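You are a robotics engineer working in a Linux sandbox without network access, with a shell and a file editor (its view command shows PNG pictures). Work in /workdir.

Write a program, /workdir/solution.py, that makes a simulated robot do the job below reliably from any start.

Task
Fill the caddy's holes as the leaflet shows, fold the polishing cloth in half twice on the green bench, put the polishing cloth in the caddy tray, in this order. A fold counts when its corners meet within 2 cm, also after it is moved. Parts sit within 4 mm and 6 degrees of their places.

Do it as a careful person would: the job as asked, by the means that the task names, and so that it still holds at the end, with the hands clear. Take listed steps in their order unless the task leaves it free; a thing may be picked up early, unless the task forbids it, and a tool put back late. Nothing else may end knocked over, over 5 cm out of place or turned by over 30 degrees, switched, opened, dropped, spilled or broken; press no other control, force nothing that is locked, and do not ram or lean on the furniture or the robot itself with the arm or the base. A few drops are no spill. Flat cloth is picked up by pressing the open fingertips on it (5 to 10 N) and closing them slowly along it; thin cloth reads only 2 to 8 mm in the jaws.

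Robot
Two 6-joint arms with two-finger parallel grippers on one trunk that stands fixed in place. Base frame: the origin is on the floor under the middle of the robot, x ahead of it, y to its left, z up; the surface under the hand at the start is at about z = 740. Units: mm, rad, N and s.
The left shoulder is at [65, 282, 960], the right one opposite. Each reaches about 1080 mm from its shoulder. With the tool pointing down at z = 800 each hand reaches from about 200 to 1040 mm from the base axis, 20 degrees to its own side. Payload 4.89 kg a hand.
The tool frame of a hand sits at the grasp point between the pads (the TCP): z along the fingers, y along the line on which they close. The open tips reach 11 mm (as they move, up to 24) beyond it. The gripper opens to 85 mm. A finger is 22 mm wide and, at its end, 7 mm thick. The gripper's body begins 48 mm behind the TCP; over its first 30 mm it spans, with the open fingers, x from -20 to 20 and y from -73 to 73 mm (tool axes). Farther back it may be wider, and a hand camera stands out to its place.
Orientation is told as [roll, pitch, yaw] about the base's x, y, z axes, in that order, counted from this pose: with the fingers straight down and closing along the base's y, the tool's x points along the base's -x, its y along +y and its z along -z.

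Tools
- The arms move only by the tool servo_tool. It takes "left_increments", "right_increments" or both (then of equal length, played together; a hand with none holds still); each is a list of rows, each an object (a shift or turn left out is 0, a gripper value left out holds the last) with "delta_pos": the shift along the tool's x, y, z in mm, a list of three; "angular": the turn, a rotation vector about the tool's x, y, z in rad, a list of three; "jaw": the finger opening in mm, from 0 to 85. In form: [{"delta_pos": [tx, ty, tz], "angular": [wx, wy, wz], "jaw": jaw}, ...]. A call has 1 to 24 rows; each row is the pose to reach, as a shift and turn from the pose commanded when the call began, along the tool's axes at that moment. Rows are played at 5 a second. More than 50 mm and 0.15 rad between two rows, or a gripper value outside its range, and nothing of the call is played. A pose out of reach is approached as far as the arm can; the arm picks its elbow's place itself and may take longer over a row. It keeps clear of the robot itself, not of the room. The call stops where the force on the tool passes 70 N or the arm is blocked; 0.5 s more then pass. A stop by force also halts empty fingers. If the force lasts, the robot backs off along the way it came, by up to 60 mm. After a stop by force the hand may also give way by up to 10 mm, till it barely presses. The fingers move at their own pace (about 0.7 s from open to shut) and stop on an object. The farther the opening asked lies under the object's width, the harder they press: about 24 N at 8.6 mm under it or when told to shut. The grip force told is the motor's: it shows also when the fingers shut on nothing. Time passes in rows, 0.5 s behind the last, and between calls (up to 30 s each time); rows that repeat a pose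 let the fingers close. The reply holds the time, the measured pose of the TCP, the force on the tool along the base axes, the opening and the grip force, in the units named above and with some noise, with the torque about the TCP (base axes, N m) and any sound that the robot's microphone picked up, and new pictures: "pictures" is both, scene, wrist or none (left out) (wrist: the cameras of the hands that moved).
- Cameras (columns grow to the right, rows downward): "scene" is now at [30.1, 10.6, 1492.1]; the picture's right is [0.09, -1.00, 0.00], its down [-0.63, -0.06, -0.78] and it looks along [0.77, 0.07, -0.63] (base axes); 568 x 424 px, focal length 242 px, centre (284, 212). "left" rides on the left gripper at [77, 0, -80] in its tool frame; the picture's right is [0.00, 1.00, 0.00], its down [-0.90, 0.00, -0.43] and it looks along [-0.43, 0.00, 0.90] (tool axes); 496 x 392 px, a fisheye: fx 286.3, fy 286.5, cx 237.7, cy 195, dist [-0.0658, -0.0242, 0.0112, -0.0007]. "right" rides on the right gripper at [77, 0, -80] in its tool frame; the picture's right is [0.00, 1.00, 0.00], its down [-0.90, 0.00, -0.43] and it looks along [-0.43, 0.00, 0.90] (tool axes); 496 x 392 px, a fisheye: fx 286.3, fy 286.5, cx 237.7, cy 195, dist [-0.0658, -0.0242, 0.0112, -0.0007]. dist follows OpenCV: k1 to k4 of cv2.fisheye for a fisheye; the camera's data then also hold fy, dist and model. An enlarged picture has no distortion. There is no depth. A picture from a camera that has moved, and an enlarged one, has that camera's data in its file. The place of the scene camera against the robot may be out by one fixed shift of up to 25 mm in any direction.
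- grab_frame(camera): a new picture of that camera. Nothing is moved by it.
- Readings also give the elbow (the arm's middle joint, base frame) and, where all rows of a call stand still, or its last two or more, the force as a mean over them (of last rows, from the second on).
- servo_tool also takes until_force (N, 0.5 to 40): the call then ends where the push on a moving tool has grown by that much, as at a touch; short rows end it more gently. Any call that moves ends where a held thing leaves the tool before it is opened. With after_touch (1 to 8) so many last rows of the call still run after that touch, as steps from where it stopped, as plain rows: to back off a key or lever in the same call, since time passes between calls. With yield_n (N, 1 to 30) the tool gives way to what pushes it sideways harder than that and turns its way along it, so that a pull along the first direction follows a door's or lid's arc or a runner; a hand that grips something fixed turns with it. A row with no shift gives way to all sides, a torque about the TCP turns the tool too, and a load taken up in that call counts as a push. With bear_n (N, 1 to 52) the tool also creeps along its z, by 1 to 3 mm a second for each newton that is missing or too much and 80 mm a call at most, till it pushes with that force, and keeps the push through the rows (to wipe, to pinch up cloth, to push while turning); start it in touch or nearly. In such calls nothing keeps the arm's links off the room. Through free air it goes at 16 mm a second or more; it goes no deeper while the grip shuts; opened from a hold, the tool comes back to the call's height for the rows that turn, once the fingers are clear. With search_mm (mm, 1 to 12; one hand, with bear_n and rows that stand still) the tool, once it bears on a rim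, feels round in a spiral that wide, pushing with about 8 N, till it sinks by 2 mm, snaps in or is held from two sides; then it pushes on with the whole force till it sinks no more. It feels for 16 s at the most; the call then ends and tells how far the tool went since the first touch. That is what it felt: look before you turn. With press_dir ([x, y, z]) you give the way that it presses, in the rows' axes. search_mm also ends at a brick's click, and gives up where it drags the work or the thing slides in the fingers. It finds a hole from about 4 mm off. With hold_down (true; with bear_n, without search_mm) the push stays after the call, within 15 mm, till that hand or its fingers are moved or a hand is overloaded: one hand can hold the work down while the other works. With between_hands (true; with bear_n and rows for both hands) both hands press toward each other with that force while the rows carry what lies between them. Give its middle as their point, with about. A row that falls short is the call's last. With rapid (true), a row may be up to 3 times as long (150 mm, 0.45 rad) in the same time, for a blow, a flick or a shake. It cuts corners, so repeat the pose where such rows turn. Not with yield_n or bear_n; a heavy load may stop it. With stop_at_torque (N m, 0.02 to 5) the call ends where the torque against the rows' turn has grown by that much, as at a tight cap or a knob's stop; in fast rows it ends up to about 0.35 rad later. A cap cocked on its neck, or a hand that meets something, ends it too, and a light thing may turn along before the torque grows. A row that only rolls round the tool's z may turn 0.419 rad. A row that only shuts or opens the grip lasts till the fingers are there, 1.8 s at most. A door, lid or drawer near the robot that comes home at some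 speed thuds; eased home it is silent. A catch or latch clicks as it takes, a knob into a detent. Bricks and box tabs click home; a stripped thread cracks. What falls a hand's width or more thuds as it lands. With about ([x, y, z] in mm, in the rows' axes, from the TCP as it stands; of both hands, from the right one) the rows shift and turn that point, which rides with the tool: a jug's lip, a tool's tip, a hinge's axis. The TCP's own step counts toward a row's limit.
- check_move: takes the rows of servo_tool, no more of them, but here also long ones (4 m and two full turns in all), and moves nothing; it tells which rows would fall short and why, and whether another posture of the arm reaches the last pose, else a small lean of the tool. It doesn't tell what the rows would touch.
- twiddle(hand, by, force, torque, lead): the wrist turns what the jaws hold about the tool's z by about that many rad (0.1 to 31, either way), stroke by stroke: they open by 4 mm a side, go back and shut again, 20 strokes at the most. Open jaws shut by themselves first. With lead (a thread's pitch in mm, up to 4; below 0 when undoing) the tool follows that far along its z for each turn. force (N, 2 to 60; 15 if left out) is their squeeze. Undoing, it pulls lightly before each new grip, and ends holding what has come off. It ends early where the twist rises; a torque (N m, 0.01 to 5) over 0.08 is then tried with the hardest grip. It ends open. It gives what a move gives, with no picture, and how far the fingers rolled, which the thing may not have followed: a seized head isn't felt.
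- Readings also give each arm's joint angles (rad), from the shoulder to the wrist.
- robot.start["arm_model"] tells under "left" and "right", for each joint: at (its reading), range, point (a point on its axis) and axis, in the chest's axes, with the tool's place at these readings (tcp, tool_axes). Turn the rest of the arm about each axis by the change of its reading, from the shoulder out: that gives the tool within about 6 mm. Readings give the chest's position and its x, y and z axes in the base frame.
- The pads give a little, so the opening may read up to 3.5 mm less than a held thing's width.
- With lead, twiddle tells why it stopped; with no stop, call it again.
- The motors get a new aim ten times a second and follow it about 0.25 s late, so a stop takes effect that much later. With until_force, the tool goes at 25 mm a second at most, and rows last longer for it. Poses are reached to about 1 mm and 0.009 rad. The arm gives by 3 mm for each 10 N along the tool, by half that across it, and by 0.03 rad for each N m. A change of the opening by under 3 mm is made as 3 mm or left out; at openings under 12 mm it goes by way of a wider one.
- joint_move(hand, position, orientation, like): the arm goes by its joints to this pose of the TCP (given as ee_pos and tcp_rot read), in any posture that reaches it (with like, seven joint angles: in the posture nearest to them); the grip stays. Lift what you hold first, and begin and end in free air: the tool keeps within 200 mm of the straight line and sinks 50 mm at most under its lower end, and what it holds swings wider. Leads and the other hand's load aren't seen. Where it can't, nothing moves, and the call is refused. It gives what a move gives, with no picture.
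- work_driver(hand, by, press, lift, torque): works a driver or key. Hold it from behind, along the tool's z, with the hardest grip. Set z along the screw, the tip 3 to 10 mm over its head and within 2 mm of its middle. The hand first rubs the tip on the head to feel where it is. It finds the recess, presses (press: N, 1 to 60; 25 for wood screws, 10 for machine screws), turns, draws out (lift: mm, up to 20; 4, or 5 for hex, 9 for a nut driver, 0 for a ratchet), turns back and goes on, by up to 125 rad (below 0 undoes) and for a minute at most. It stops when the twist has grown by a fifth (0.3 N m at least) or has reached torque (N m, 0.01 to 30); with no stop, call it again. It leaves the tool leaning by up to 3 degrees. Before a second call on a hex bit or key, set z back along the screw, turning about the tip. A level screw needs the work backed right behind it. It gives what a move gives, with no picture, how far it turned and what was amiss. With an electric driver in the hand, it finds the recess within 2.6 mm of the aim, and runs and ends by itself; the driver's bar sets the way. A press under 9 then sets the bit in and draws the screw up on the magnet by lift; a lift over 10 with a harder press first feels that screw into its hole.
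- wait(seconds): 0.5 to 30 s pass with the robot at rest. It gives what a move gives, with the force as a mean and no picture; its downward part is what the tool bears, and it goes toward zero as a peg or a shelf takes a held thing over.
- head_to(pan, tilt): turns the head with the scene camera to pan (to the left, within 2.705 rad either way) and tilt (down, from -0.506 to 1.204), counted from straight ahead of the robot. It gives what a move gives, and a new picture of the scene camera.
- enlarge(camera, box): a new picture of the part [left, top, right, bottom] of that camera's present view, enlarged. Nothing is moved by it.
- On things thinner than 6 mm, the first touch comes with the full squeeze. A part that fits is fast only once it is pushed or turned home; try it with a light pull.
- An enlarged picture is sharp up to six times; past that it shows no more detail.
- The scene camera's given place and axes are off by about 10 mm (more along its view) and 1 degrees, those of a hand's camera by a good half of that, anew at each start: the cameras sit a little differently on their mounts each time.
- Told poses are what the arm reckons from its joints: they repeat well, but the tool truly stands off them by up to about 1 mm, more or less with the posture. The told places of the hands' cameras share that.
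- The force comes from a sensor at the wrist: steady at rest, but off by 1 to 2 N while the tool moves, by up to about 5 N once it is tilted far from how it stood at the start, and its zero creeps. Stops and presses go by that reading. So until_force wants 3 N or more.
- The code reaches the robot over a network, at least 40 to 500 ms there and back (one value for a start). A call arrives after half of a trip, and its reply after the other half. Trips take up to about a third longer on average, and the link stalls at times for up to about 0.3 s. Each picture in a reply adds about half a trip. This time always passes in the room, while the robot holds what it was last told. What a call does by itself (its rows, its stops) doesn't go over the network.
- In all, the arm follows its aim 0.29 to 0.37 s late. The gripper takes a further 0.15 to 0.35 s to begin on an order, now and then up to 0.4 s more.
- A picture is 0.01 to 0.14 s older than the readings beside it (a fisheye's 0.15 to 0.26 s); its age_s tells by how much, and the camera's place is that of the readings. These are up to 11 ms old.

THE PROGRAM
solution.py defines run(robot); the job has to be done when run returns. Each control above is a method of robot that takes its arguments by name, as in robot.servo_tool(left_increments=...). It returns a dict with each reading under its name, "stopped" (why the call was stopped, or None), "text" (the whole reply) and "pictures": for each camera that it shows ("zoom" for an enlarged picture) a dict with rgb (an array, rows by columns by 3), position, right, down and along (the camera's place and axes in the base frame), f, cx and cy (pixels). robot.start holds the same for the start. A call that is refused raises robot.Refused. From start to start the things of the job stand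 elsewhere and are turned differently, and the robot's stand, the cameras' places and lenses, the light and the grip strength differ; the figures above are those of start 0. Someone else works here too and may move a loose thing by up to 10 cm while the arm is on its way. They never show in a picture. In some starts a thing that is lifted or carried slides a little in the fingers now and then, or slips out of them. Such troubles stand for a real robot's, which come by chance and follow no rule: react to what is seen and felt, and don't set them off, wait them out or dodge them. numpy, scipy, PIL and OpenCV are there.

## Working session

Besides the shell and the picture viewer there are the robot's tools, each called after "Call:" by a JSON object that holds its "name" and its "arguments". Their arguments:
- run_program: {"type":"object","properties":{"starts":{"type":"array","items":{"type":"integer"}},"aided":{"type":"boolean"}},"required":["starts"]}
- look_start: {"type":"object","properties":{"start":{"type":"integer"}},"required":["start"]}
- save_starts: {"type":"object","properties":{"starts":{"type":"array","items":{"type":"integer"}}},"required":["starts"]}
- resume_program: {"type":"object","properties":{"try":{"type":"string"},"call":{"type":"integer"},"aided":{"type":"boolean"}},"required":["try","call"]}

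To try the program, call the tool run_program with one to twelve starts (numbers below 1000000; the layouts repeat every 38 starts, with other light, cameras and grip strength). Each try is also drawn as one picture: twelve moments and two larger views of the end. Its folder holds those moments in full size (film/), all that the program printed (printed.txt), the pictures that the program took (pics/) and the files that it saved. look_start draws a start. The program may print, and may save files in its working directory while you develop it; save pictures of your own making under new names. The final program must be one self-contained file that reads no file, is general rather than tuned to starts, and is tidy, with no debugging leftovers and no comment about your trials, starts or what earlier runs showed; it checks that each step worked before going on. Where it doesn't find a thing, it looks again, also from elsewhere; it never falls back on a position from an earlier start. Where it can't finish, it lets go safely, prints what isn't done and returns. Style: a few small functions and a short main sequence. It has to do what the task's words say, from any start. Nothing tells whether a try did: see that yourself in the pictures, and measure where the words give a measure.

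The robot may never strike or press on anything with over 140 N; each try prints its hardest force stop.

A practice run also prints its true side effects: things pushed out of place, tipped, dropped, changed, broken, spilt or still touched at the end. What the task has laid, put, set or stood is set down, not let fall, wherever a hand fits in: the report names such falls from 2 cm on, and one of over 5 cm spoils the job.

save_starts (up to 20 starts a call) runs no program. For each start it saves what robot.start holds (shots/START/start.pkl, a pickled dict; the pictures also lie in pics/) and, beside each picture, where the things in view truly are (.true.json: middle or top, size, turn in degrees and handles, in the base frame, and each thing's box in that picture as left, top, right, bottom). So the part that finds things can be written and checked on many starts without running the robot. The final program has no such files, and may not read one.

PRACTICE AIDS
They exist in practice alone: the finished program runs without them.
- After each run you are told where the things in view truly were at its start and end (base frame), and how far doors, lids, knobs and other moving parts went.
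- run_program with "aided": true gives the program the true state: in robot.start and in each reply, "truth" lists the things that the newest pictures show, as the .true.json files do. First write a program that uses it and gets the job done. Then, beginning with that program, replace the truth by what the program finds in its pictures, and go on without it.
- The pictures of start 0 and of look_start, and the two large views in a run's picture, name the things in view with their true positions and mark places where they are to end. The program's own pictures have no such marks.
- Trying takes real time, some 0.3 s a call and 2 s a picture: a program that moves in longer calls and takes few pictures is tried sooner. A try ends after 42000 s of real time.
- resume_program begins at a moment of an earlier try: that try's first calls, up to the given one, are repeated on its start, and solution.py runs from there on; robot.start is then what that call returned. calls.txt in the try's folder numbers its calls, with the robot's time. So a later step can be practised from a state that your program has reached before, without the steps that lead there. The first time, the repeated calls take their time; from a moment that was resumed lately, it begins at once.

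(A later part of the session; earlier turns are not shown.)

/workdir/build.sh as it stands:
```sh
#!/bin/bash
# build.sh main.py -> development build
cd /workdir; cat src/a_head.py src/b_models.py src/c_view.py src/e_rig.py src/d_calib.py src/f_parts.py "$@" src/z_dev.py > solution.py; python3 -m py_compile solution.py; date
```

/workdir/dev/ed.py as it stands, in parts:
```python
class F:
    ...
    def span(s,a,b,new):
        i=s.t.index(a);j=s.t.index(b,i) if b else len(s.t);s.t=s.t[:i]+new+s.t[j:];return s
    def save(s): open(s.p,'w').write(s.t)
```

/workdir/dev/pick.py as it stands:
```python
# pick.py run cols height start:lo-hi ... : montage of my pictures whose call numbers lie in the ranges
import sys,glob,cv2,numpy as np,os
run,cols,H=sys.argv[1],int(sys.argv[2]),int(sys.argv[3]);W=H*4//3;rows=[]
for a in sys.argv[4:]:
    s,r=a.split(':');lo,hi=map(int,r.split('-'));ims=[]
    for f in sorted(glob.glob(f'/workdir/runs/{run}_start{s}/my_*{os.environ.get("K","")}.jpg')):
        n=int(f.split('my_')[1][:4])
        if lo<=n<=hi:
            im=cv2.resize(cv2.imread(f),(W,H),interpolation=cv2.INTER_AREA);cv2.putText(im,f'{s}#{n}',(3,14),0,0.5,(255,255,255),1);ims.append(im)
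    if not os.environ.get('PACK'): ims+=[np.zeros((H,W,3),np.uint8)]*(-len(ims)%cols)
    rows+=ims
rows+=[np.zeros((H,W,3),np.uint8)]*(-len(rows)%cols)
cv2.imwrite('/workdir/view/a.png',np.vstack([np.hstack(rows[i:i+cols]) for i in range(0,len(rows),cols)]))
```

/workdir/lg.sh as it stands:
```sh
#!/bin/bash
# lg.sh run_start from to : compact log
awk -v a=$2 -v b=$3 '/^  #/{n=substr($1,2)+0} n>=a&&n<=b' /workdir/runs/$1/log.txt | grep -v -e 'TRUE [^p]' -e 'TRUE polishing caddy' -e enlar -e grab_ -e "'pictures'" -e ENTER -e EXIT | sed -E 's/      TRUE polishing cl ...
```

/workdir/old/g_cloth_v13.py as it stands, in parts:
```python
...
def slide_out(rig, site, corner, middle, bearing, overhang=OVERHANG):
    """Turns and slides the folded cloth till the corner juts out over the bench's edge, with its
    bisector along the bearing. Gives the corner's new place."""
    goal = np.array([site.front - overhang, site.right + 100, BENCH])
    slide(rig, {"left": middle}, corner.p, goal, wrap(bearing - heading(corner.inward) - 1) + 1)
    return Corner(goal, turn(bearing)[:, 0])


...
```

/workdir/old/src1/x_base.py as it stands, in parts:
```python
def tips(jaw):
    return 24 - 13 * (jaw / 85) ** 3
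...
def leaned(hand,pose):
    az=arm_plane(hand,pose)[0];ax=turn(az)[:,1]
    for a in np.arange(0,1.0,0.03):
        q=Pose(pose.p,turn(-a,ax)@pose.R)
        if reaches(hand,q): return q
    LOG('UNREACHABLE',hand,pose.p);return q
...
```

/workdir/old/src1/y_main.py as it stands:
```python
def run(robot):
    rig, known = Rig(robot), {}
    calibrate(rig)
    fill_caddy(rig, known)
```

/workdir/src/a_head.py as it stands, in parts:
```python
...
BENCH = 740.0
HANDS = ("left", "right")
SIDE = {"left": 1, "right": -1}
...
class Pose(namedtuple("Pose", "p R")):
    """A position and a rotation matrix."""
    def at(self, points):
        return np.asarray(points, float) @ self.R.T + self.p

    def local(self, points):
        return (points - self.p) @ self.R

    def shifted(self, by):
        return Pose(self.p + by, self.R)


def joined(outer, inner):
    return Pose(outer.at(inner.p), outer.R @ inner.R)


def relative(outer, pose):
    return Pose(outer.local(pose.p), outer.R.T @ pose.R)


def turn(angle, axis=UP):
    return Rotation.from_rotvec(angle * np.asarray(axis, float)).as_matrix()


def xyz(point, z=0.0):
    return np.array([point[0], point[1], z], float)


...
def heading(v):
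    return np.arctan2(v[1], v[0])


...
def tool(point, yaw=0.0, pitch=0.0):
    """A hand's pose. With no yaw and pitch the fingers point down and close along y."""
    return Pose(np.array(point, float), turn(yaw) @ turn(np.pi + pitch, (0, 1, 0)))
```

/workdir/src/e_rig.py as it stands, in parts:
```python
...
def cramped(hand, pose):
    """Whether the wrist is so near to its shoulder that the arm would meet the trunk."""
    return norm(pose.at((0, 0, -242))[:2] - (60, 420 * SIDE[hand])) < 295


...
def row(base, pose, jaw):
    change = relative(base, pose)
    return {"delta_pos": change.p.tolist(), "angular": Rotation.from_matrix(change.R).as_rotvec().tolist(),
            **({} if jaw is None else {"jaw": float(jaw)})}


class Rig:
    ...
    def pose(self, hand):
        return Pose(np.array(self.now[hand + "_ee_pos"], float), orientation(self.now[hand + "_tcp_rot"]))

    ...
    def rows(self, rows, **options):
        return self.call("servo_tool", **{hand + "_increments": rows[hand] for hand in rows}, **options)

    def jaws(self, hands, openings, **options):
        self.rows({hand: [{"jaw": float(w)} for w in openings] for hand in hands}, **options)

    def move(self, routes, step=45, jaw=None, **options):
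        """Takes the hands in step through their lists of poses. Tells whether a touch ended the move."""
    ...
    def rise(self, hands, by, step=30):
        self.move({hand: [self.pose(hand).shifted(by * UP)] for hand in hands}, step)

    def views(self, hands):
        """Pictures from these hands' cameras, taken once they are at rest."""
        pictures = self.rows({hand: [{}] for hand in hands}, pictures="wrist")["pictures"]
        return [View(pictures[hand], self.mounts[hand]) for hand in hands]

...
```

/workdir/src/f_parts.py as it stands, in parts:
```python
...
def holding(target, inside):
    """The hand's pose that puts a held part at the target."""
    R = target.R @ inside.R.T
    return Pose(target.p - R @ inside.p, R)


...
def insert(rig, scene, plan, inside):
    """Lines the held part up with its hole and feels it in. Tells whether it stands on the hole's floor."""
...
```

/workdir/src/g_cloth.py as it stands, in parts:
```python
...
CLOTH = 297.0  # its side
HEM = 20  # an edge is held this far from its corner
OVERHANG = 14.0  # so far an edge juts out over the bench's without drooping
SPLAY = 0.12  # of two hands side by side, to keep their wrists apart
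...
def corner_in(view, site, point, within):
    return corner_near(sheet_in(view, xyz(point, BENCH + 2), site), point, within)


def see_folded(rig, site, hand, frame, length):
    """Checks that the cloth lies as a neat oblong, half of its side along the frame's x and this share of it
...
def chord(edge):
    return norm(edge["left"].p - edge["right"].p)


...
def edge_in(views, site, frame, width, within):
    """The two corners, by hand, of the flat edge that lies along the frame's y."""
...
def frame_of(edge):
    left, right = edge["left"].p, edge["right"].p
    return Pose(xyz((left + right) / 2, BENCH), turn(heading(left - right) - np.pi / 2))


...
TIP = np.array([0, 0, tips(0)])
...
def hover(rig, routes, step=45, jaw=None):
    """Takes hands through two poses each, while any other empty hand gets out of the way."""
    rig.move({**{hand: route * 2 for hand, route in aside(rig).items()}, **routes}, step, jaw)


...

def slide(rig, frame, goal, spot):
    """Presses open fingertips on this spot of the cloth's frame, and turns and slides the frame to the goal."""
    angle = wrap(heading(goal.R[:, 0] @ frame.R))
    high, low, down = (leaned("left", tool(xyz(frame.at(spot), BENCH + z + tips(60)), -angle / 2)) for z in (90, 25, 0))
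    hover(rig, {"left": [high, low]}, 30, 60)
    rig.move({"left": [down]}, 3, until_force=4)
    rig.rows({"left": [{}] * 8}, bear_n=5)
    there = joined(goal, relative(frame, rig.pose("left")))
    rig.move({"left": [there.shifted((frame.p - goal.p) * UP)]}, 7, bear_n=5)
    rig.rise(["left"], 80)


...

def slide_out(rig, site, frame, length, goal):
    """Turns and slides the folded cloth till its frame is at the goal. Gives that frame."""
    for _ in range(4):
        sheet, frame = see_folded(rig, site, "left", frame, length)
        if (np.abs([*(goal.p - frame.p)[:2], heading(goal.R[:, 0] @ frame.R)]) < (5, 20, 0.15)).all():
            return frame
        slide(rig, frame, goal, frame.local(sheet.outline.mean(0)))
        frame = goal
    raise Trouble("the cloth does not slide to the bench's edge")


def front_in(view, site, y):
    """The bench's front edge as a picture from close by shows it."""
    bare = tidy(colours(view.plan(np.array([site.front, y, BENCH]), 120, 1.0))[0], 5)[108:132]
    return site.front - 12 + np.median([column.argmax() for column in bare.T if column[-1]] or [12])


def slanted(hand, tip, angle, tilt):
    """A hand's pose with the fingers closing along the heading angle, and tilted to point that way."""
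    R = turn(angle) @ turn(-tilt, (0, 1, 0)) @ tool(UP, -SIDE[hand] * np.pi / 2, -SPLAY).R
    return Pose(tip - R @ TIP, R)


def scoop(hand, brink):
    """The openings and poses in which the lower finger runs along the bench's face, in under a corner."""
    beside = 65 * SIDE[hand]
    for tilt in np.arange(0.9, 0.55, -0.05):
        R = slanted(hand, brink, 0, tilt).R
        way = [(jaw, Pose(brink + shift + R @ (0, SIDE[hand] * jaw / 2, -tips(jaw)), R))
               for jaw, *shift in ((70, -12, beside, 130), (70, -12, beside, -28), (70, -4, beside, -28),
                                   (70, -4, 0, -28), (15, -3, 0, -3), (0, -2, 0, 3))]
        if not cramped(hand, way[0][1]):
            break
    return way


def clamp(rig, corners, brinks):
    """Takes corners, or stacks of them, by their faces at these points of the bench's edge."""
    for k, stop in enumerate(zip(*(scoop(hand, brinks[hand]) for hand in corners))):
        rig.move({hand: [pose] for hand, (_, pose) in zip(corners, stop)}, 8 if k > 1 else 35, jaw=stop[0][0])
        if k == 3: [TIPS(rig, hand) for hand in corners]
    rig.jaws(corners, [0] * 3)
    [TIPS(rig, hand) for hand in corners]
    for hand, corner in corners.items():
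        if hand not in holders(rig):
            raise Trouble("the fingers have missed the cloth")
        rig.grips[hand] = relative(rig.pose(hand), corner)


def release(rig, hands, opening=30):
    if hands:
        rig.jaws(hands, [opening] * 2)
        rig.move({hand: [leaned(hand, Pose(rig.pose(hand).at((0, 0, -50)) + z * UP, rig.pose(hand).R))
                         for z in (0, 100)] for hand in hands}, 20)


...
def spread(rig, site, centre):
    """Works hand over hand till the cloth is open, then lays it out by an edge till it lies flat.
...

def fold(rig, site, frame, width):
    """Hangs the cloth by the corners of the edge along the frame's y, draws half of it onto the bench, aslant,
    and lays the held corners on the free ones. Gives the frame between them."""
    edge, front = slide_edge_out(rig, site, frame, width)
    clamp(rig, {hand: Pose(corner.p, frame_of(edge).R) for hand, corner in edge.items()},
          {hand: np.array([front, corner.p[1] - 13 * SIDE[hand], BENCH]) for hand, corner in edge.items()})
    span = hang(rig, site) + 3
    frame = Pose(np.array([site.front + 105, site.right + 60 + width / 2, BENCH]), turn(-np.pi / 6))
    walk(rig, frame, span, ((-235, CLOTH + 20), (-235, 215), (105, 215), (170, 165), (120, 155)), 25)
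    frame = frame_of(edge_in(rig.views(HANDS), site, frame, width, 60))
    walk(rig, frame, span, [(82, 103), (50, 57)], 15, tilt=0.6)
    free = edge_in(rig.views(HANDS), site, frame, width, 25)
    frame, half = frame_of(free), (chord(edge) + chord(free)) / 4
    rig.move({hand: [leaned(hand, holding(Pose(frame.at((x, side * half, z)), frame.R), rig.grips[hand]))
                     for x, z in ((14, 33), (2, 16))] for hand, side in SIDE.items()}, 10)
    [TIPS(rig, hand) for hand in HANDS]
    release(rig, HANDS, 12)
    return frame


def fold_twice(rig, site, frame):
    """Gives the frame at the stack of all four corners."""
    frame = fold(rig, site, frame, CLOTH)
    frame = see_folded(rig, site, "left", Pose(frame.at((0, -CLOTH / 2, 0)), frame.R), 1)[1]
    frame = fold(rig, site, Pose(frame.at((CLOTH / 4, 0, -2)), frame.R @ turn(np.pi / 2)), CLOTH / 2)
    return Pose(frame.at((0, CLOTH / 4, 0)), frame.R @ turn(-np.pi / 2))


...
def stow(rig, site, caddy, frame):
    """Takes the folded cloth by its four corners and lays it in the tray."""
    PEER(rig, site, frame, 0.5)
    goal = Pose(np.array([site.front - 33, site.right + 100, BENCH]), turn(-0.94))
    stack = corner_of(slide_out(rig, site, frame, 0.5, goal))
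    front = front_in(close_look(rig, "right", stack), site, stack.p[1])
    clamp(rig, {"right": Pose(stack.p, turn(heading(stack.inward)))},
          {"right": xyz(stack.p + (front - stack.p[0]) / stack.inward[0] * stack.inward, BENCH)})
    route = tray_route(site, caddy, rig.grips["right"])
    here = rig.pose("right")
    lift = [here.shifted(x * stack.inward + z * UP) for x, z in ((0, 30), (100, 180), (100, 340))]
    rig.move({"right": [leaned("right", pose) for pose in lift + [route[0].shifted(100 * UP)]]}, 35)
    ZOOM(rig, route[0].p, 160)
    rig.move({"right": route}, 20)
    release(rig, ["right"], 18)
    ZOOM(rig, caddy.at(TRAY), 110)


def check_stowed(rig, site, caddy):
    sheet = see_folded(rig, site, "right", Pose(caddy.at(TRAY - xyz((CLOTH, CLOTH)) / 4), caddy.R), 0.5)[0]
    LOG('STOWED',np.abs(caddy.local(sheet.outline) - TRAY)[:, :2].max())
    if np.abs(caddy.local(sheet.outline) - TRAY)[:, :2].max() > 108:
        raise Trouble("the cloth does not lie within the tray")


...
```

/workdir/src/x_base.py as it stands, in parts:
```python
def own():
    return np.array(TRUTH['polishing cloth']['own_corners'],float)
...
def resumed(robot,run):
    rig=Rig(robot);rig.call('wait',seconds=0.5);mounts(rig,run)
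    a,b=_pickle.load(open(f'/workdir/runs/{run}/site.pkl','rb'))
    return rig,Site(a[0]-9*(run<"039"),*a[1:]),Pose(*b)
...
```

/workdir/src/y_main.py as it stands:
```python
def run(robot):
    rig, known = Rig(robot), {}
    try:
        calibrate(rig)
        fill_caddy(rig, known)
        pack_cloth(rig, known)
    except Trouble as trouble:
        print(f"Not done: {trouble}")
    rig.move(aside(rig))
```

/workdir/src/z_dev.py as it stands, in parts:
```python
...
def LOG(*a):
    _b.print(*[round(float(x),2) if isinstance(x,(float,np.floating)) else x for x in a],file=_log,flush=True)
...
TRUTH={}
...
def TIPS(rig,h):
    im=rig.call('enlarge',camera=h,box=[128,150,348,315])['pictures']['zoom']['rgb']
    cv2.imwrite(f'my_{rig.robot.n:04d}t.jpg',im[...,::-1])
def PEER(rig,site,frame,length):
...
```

View /workdir/view/a.png

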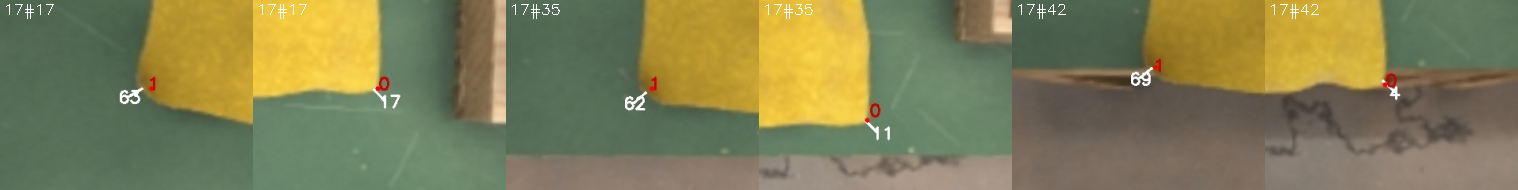

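```bash
cd /workdir && python3 - <<'E'
import sys;sys.path.insert(0,'dev');from ed import F
f=F('g_cloth.py')
f.rep('OVERHANG = 14.0  # so far an edge juts out over the bench\'s without drooping','OVERHANG = 21.0  # of an edge that is to be taken by its faces')
f.span('def slide(','def slide_out(','''def slide(rig, frame, goal, spots):
    """Presses open fingertips on these spots of the cloth's frame, and turns and slides the frame to the goal."""
    yaw = -heading(goal.R[:, 0] @ frame.R) / 2

    def over(*heights):
        return {hand: [leaned(hand, tool(xyz(frame.at(spot), BENCH + z + tips(60)), yaw)) for z in heights]
                for hand, spot in spots.items()}

    hover(rig, over(130, 25), 35, 60)
    rig.move(over(0), 3, until_force=4)
    rig.rows({hand: [{}] * 8 for hand in spots}, bear_n=5)
    goal = Pose(xyz(goal.p, frame.p[2]), goal.R)
    rig.move({hand: [joined(goal, relative(frame, rig.pose(hand)))] for hand in spots}, 7, bear_n=5)
    rig.rise(spots, 110)


def slide_edge_out(rig, site, frame, width):
    """Slides the cloth till the edge along the frame's y juts out over the bench's front.
    Gives that edge, as if it did not droop, and the front."""
    aparts = {hand: side * (width / 2 - 55) for hand, side in SIDE.items()} if width == CLOTH else {"left": 0}
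    hover(rig, {hand: [tool(frame.at((55, y, z)) + TIP) for z in (170, 110)] for hand, y in aparts.items()}, jaw=60)
    edge = edge_in(rig.views(aparts) * 2, site, frame, width, 30)
    goal = Pose(np.array([site.front - OVERHANG, site.right + 185, BENCH]), np.eye(3))
    slide(rig, frame_of(edge), goal, {hand: (55, y, 0) for hand, y in aparts.items()})
    edge = {hand: Pose(goal.at((0, side * chord(edge) / 2, 2)), goal.R) for hand, side in SIDE.items()}
    fronts = []
    for corner, view in zip(edge.values(), rig.views(aparts) * 2):
        corner_in(view, site, corner.at((6, 0, 0)), 22)
        fronts.append(front_in(view, site, corner.p[1]))
    LOG('JUT',site.front,*fronts)
    return edge, np.mean(fronts)


''')
f.rep('slide(rig, frame, goal, frame.local(sheet.outline.mean(0)))','slide(rig, frame, goal, {"left": frame.local(sheet.outline.mean(0))})')
f.span('def scoop(','''    for hand, corner in corners.items():
        if hand not in holders''','''def scoop(hand, brink):
    """The openings and poses in which the lower finger runs along the bench's face, in under a corner,
    swings it up from where it droops, and stays while the jaws close."""
    way = [(70, -12, 65, 130), (70, -12, 65, -28), (70, -4, 65, -28), (70, -4, 0, -28),
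           (70, -10, 0, -16), (70, -10, 0, -3), (70, -7, 0, 7)] + [(jaw, -2, 0, 4) for jaw in range(70, -1, -7)]
    for tilt in np.arange(0.9, 0.55, -0.05):
        R = slanted(hand, brink, 0, tilt).R
        stops = [(jaw, Pose(brink + (x, SIDE[hand] * y, z) + R @ (0, SIDE[hand] * jaw / 2, -tips(jaw)), R))
                 for jaw, x, y, z in way]
        if not cramped(hand, stops[0][1]):
            break
    return stops


def clamp(rig, corners, brinks):
    """Takes corners, or stacks of them, by their faces at these points of the bench's edge."""
    scoops = {hand: scoop(hand, brinks[hand]) for hand in corners}
    for first, last, step in ((0, 2, 35), (2, 4, 8), (4, 8, 4)):
        rig.move({hand: [pose for _, pose in stops[first:last]] for hand, stops in scoops.items()}, step, jaw=70)
        if first: [TIPS(rig, hand) for hand in corners]
    rig.rows({hand: [row(rig.pose(hand), pose, jaw) for jaw, pose in stops[8:]] for hand, stops in scoops.items()})
    rig.jaws(corners, [0] * 3)
    [TIPS(rig, hand) for hand in corners]
''')
f.rep('''    clamp(rig, {hand: Pose(corner.p, frame_of(edge).R) for hand, corner in edge.items()},
          {hand: np.array(''','''    clamp(rig, edge, {hand: np.array(''')
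f.rep('''    frame = see_folded(rig, site, "left", Pose(frame.at((0, -CLOTH / 2, 0)), frame.R), 1)[1]
''','''    end_on = Pose(np.array([site.front + 30, site.right + 185 + CLOTH / 4, BENCH]), turn(-np.pi / 2))
    frame = slide_out(rig, site, Pose(frame.at((0, -CLOTH / 2, 0)), frame.R), 1, end_on, 20)
''').rep('def slide_out(rig, site, frame, length, goal):','def slide_out(rig, site, frame, length, goal, within):').rep('< (5, 20, 0.15)','< (within, 20, 0.15)').rep('frame, 0.5, goal))','frame, 0.5, goal, 5))')
f.save()
E
cat > src/x7.py <<'E'
def run(robot):
    rig,site,caddy=resumed(robot,'070_start17')
    frame=spread(rig,site,(site.front+180,site.right+190))
    frame=fold_twice(rig,site,frame)
    stow(rig,site,caddy,frame)
    check_stowed(rig,site,caddy)
E
./build.sh src/g_cloth.py src/x_base.py src/x7.py
```

```text
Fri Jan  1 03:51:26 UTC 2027
```

Call:
{"name": "resume_program", "arguments": {"try": "070_start17", "call": 227, "aided": true}}

```text
start 17: the program ran to its end; ended at 761 s after 122 calls; force stops 0; side effects: none; picture: runs/077_start17/film.png
truly, at the start (base frame, mm): polishing caddy middle [784.0, -255.0, 754.0], turned 89.0 degrees; shellac bottle middle [850.0, -33.0, 798.0], turned -73.0 degrees; oil dropper middle [979.0, 49.0, 791.0], turned 31.0 degrees; beeswax jar middle [792.0, 148.0, 767.0], turned -33.0 degrees; cork block middle [908.0, 193.0, 762.0], turned -3.0 degrees; polishing cloth middle [689.0, 327.0, 761.0], its own corners [[635.0, 410.0, 741.0], [724.0, 376.0, 741.0], [654.0, 218.0, 741.0], [708.0, 222.0, 769.0]], 19% lying open; green bench top [928.0, 80.0, 740.0], turned -90.0 degrees; caddy tray top [822.0, -256.0, 746.0], turned 89.0 degrees
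truly, at the end (base frame, mm): polishing caddy middle [784.0, -255.0, 754.0], turned 89.0 degrees; shellac bottle middle [674.0, -331.0, 804.0], turned -79.0 degrees; oil dropper middle [675.0, -283.0, 797.0], turned 74.0 degrees; beeswax jar middle [674.0, -227.0, 773.0], turned -64.0 degrees; cork block middle [677.0, -170.0, 768.0], turned -91.0 degrees; polishing cloth middle [820.0, -254.0, 749.0], its own corners [[893.0, -186.0, 756.0], [893.0, -200.0, 747.0], [890.0, -185.0, 751.0], [893.0, -186.0, 755.0]], 26% lying open; green bench top [928.0, 80.0, 740.0], turned -90.0 degrees; caddy tray top [823.0, -256.0, 746.0], turned 89.0 degrees
real 686
```

```bash
cd /workdir && grep -E 'DROOP|JUT|FREE|OBLONG|Trouble' runs/077_start17/log.txt; python3 dev/story.py 077; PACK=1 K='[sztp]' python3 dev/pick.py 077 6 190 17:16-200
```

```text
FREE [  0.2 141.9   2. ] [   2.4 -145.5    2. ]
JUT 577.0 579.0 579.0
FREE [  2.3 136.9   2. ] [  17.2 -145.5    2. ]
FREE [  0.5 142.6   2. ] [   0.8 -144.8    2. ]
OBLONG 0.51 1.01 0.5 0.97 152.34 301.23
OBLONG 0.51 1.01 0.5 0.97 151.29 299.57
FREE [ 8.5 70.8  2. ] [  3.8 -72.6   2. ]
JUT 577.0 578.0 578.0
FREE [ 9.6 80.3  2. ] [  8.2 -60.1   2. ]
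FREE [ 1.4 68.7  2. ] [  1.2 -71.2   2. ]
OBLONG 0.52 0.52 0.27 0.97 154.96 155.49
OBLONG 0.52 0.52 0.27 0.98 154.73 154.91
OBLONG 0.52 0.52 0.26 0.96 154.66 153.27
OBLONG 0.53 0.52 0.26 0.96 156.62 155.23
17: s.82 n(290,0,19) F#15 n(287,0,6) n(283,0,22) n(287,0,0) fold<29 15> s.5 s.5 slide<29 15> F#57 n(143,27,7) n(140,4,15) n(140,12,3) fold<15> s.27 s.27 s.26 slide<21> stow<17> s.26 STOWED#122:80.
```

```bash
cd /workdir && ./lg.sh 077_start17 21 96 | cut -c1-150 | grep -v '^  File\|^    \|^CLOSE\|^NEAT\|^FREE\|^SHEET\|^OBL' | sed 's/ F\[[^]]*\]//g' | head -100
```

```text
  #21 L19 [611 188 759] a3 w60 R19 [612 1.2 759] a3 w61 {'bear_n': 5}
   T 567,-51,726 | 557,234,740 | 812,267,741 | 846,-12,741
  #22 L4 [610 188 867] a3 w60 R4 [611 0.8 867] a3 w60 
   T 568,-51,723 | 556,234,740 | 811,267,741 | 846,-11,741
JUT 577 579 579
  #24 L24 [575 292 781] [ 52  -4 -95] w70 R24 [576 -102 781] [-52  -4  96] w70 
  #25 L1 [575 292 749] [ 52  -4 -95] w70 R1 [575 -102 749] [-52  -4  96] w70 
  #26 L11 [583 228 749] [ 52  -4 -96] w70 R11 [583 -37 749] [-52  -4  96] w70 
   T 568,-51,723 | 556,234,741 | 811,267,741 | 846,-11,741
  #29 L13 [585 227 782] [ 52  -5 -96] w70 R13 [585 -37 782] [-52  -4  95] w70 
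   T 567,-49,758 | 581,209,764 | 811,267,741 | 846,-11,741
  #32 L10 [558 228 758] [ 52  -4 -96] w1.6 R10 [558 -38 758] [-52  -4  95] w2.0 
   T 575,-48,746 | 571,212,749 | 809,267,741 | 842,-13,741
  #33 L3 [558 228 758] [ 52  -4 -96] w1.6 R3 [558 -38 758] [-52  -4  95] w2.0 
  #36 L15 [602 201 1090] [  0  -7 -90] w1.6 R15 [603 -60 1090] [ 0 -7 90] w2.0 
   T 603,-69,1070 | 603,185,1075 | 617,213,796 | 630,-73,805
   T 603,-69,1071 | 603,185,1075 | 624,212,796 | 623,-74,805
   T 603,-69,1071 | 603,185,1075 | 625,211,796 | 614,-75,805
  #39 L24 [712 253 979] [   0   -7 -120] w1.6 R24 [580 24 978] [ 0 -7 60] w2.0 
   T 576,17,958 | 705,239,964 | 581,316,741 | 576,34,690
  #40 L13 [851 173 919] [   0   -7 -120] w1.6 R13 [719 -56 918] [ 0 -7 60] w2.0 
   T 715,-63,899 | 844,159,905 | 754,239,742 | 623,-17,751
   T 715,-64,898 | 844,159,905 | 754,239,741 | 623,-17,751
  #42 L10 [780 211 816] [  34   -6 -121] w1.6 R10 [660 -24 816] [-34  -6  67] w2.0 
   T 667,-37,800 | 781,192,805 | 754,239,741 | 623,-17,751
  #44 L7 [752 225 772] [  52   -4 -122] w1.6 R7 [632 -12 772] [-52  -4  69] w2.0 
   T 643,-28,760 | 755,206,764 | 754,239,741 | 623,-16,751
  #47 L2 [752 226 772] [  52   -4 -122] w11 R2 [631 -12 772] [-52  -4  69] w12 
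   T 641,-28,755 | 765,206,762 | 754,239,741 | 623,-16,751
  #48 L9 [720 248 903] [  52   -4 -122] w11 R9 [594 -0.8 903] [-52  -4  69] w12 
   T 633,-26,741 | 758,215,756 | 754,239,741 | 624,-18,750
  #49 L21 [730 83 1173] a-16 w11 R21 [539 -520 1120] a0 w12 
  #51 L13 [752 74 784] a31 w60 R13 [539 -520 1120] a0 w60 
  #52 L9 [752 75 760] a31 w60 {'until_force': 4}
  #53 L8 [752 75 760] a31 w60 {'bear_n': 5}
  #54 L8 [759 92 759] a-31 w60 {'bear_n': 5}
   T 611,143,741 | 884,157,756 | 902,174,741 | 614,155,750
  #55 L4 [758 93 868] a-31 w60 
  #56 L7 [729 101 1171] a-15 w60 R7 [540 -521 1119] a0 w60 
  #58 L8 [665 88 874] a0 w60 R8 [540 -519 1120] a0 w60 
  #60 L5 [671 85 783] a1 w60 R5 [540 -520 1120] a0 w60 
  #61 L9 [671 85 760] a0 w60 {'until_force': 4}
   T 611,146,743 | 884,157,756 | 902,174,741 | 614,156,750
  #62 L8 [671 85 760] a0 w60 {'bear_n': 5}
   T 611,147,744 | 884,157,756 | 902,174,741 | 614,156,750
  #63 L9 [611 94 759] a-1 w60 {'bear_n': 5}
   T 554,161,743 | 828,161,756 | 847,177,741 | 554,167,745
  #64 L4 [610 94 867] a-1 w60 
   T 554,161,738 | 828,161,756 | 847,177,741 | 553,166,740
JUT 577 578 578
  #66 L24 [574 220 750] [ 52  -4 -96] w70 R24 [577 -29 750] [-52  -4  95] w70 
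  #67 L11 [583 156 749] [ 51  -4 -95] w70 R11 [583 33 749] [-52  -5  95] w70 
  #70 L13 [584 155 782] [ 52  -4 -96] w70 R13 [584 34 782] [-52  -4  96] w70 
   T 558,167,761 | 828,161,756 | 847,177,741 | 560,168,759
  #73 L10 [557 156 759] [ 52  -4 -95] w2.0 R10 [557 34 759] [-52  -4  95] w2.0 
   T 553,166,764 | 826,161,756 | 845,176,741 | 559,168,759
  #74 L3 [557 156 759] [ 52  -4 -95] w2.0 R3 [557 34 759] [-52  -4  95] w2.0 
  #77 L15 [603 127 1089] [ -1  -7 -90] w2.0 R15 [604 11 1090] [ 0 -7 90] w2.0 
   T 604,137,1095 | 632,127,815 | 618,145,792 | 604,138,1088
   T 604,137,1095 | 633,127,815 | 615,146,792 | 604,138,1089
  #79 L24 [741 80 978] [   0   -7 -119] w2.0 R24 [679 -24 978] [ 0 -7 60] w2.0 
   T 746,88,985 | 705,131,741 | 690,138,745 | 746,91,978
  #80 L10 [816 37 919] [   0   -7 -120] w2.0 R10 [755 -68 918] [ 0 -7 60] w2.0 
   T 822,45,925 | 746,106,741 | 732,111,746 | 822,48,919
   T 822,45,925 | 746,106,741 | 732,111,746 | 822,47,919
  #82 L10 [757 81 816] [  34   -6 -124] w2.0 R10 [696 -21 816] [-34  -6  63] w2.0 
   T 759,91,822 | 746,106,741 | 732,111,746 | 764,92,815
   T 759,91,822 | 746,106,741 | 732,111,746 | 764,91,815
  #84 L7 [729 97 774] [  52   -4 -126] w2.0 R7 [667 -5.9 772] [-52  -4  65] w2.0 
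   T 730,108,779 | 746,106,741 | 731,110,747 | 736,107,774
  #87 L2 [729 96 774] [  52   -4 -126] w12 R2 [667 -6.2 772] [-52  -4  65] w12 
   T 736,109,774 | 746,106,741 | 731,110,747 | 737,106,771
  #88 L9 [698 122 904] [  52   -4 -126] w12 R9 [629 8.7 902] [-52  -4  65] w12 
   T 736,116,746 | 745,106,740 | 732,110,744 | 735,116,746
  #89 L20 [713 26 1170] [  0  -3 -21] w12 R20 [538 -520 1118] a0 w12 
  #91 L10 [726 172 798] a-79 w85 R10 [539 -520 1119] a0 w85 
  #94 L9 [713 25 1169] [  0  -3 -21] w85 R9 [540 -520 1120] a0 w85 
  #96 L13 [757 11 784] a-35 w60 R13 [540 -520 1119] a0 w60 
```

View /workdir/view/a.png

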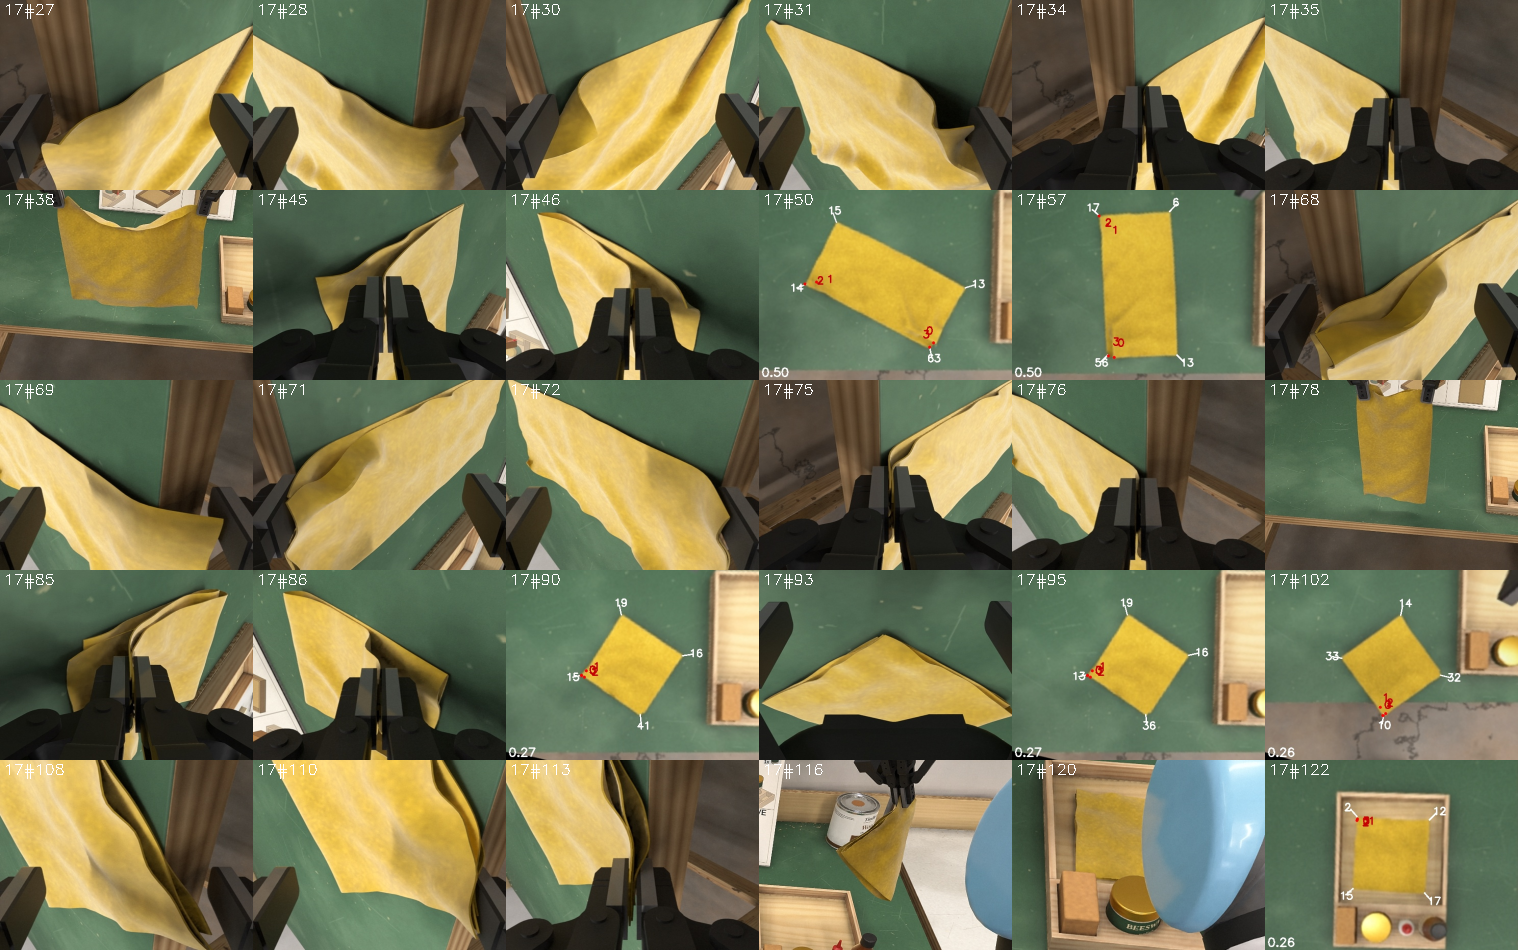

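```bash
cd /workdir && cp src/g_cloth.py old/g_cloth_077.py && python3 - <<'E'
import sys;sys.path.insert(0,'dev');from ed import F
f=F('g_cloth.py')
f.rep('OVERHANG = 21.0  # of an edge that is to be taken by its faces\n','')
f.rep('def slide_edge_out(rig, site, frame, width):','def slide_edge_out(rig, site, frame, width, overhang):').rep('site.front - OVERHANG,','site.front - overhang,')
f.rep('def fold(rig, site, frame, width):','def fold(rig, site, frame, width, overhang):').rep('slide_edge_out(rig, site, frame, width)\n','slide_edge_out(rig, site, frame, width, overhang)\n')
f.rep('fold(rig, site, frame, CLOTH)','fold(rig, site, frame, CLOTH, 13)').rep('turn(np.pi / 2)), CLOTH / 2)','turn(np.pi / 2)), CLOTH / 2, 21)')
f.rep('''(70, -4, 65, -28), (70, -4, 0, -28),
           (70, -10, 0, -16), (70, -10, 0, -3), (70, -7, 0, 7)] + [(jaw, -2, 0, 4)''','''(70, -3.5, 65, -28), (70, -3.5, 0, -28),
           (70, -4, 0, -16), (70, -6, 0, -10), (70, -7, 0, -3)] + [(jaw, -5, 0, 3)''')
f.rep('corner.p[1] - 13 * SIDE[hand]','corner.p[1] - 11 * SIDE[hand]')
f.save()
E
cat > src/x9.py <<'E'
def run(robot):
    rig,site,caddy=resumed(robot,'070_start17')
    frame=spread(rig,site,(site.front+180,site.right+190))
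    for o in (13,10,16):
        edge, front = slide_edge_out(rig, site, frame, CLOTH, o)
        LOG('OUT',o,own()[:2].ravel())
        clamp(rig, edge, {hand: np.array([front, corner.p[1] - 11 * SIDE[hand], BENCH]) for hand, corner in edge.items()})
        LOG('HELD',o,rig.pose('right').local(own()[0])-TIP,rig.pose('left').local(own()[1])-TIP)
        frame=frame_of(edge).shifted((45,0,0))
        rig.move({hand: [holding(c.shifted((x,0,z)), rig.grips[hand]) for x, z in ((0,60),(80,120),(60,33),(45, 14))] for hand, c in edge.items()}, 15)
        release(rig,HANDS,12)
        LOG('LAID',o,own()[0]-edge['right'].p-(45,0,0),own()[1]-edge['left'].p-(45,0,0))
E
./build.sh src/g_cloth.py src/x_base.py src/x9.py
```

```text
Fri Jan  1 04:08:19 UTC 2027
```

Call:
{"name": "resume_program", "arguments": {"try": "070_start17", "call": 227, "aided": true}}

```text
start 17: the program ran to its end; ended at 678 s after 82 calls; force stops 0; side effects: none; picture: runs/078_start17/film.png
truly, at the start (base frame, mm): polishing caddy middle [784.0, -255.0, 754.0], turned 89.0 degrees; shellac bottle middle [850.0, -33.0, 798.0], turned -73.0 degrees; oil dropper middle [979.0, 49.0, 791.0], turned 31.0 degrees; beeswax jar middle [792.0, 148.0, 767.0], turned -33.0 degrees; cork block middle [908.0, 193.0, 762.0], turned -3.0 degrees; polishing cloth middle [689.0, 327.0, 761.0], its own corners [[635.0, 410.0, 741.0], [724.0, 376.0, 741.0], [654.0, 218.0, 741.0], [708.0, 222.0, 769.0]], 19% lying open; green bench top [928.0, 80.0, 740.0], turned -90.0 degrees; caddy tray top [822.0, -256.0, 746.0], turned 89.0 degrees
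truly, at the end (base frame, mm): polishing caddy middle [784.0, -255.0, 754.0], turned 89.0 degrees; shellac bottle middle [674.0, -331.0, 804.0], turned -79.0 degrees; oil dropper middle [675.0, -283.0, 797.0], turned 74.0 degrees; beeswax jar middle [674.0, -227.0, 773.0], turned -64.0 degrees; cork block middle [677.0, -170.0, 768.0], turned -91.0 degrees; polishing cloth middle [638.0, 95.0, 745.0], its own corners [[609.0, -54.0, 747.0], [600.0, 221.0, 761.0], [703.0, 248.0, 743.0], [728.0, -36.0, 741.0]], 41% lying open; green bench top [928.0, 80.0, 740.0], turned -90.0 degrees; caddy tray top [823.0, -256.0, 746.0], turned 89.0 degrees
real 328
```

```bash
cd /workdir && grep -E '^OUT|HELD|LAID|JUT|Trouble' runs/078_start17/log.txt; PACK=1 K='[t]' python3 dev/pick.py 078 6 180 17:16-200
```

```text
JUT 577.0 578.0 579.0
OUT 13 [567. -50. 729. 567. 233. 752.]
HELD 13 [  8.1  -0.7 -14.5] [-6.4  0.3 -3. ]
LAID 13 [ 6.  -1.8 -1. ] [  7.  -13.2   6. ]
JUT 577.0 578.0 579.0
OUT 10 [564. -45. 733. 577. 230. 748.]
HELD 10 [  5.9  -0.9 -14.6] [1.5 0.7 3.1]
LAID 10 [ 2.  -0.5 10. ] [ 7.  -9.5 13. ]
JUT 577.0 578.0 579.0
OUT 16 [568. -53. 743. 558. 222. 747.]
HELD 16 [  7.1   0.2 -12.3] [-16.2   0.8 -13.1]
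LAID 16 [ 3.  -0.6  5. ] [ -6.  -22.4  19. ]
```

View /workdir/view/a.png

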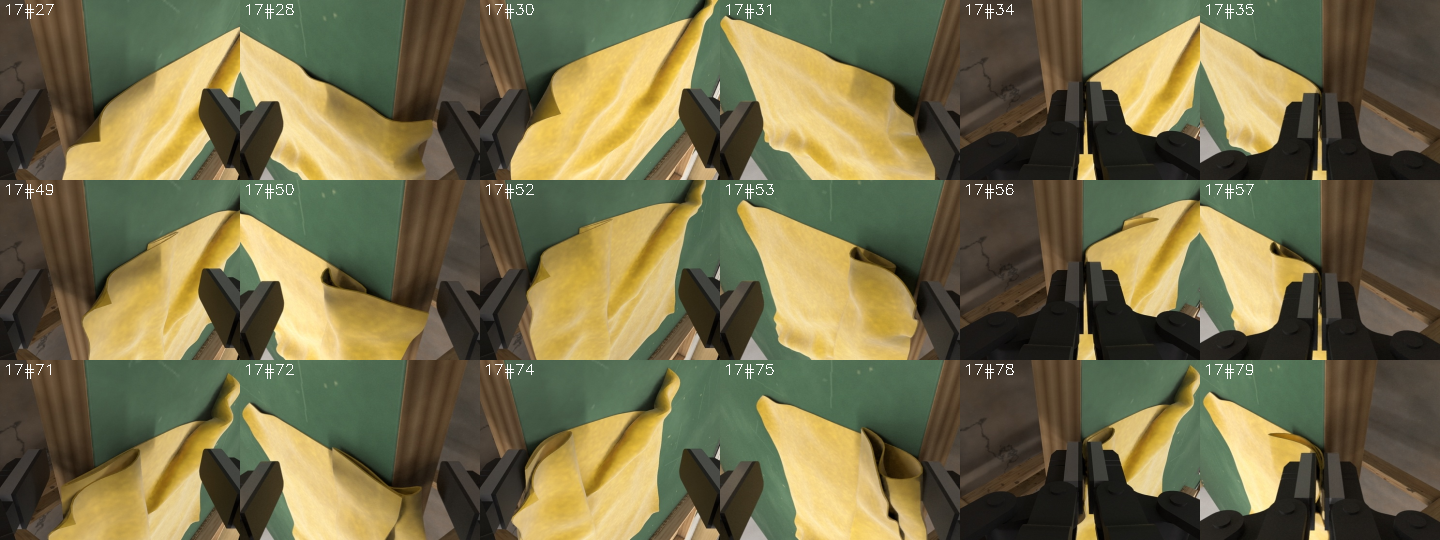

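```bash
cd /workdir && python3 - <<'E'
import sys;sys.path.insert(0,'dev');from ed import F
F('g_cloth.py').rep('    PEER(rig, site, frame, 0.5)\n','').rep('        if first: [TIPS','        if first == 2: [TIPS').save()
f=F('z_dev.py');f.t+='''
_fold=fold
def fold(rig,site,frame,width,*a):
    fr=_fold(rig,site,frame,width,*a);t=TRUTH.get('polishing cloth')
    if t: LOG('FOLDED',width,fr.local(np.array(t['own_corners'],float)).round().astype(int).tolist())
    return fr
''';f.save()
E
./build.sh src/g_cloth.py src/y_main.py; cp src/g_cloth.py old/g_cloth_079.py
```

```text
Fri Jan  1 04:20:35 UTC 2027
```

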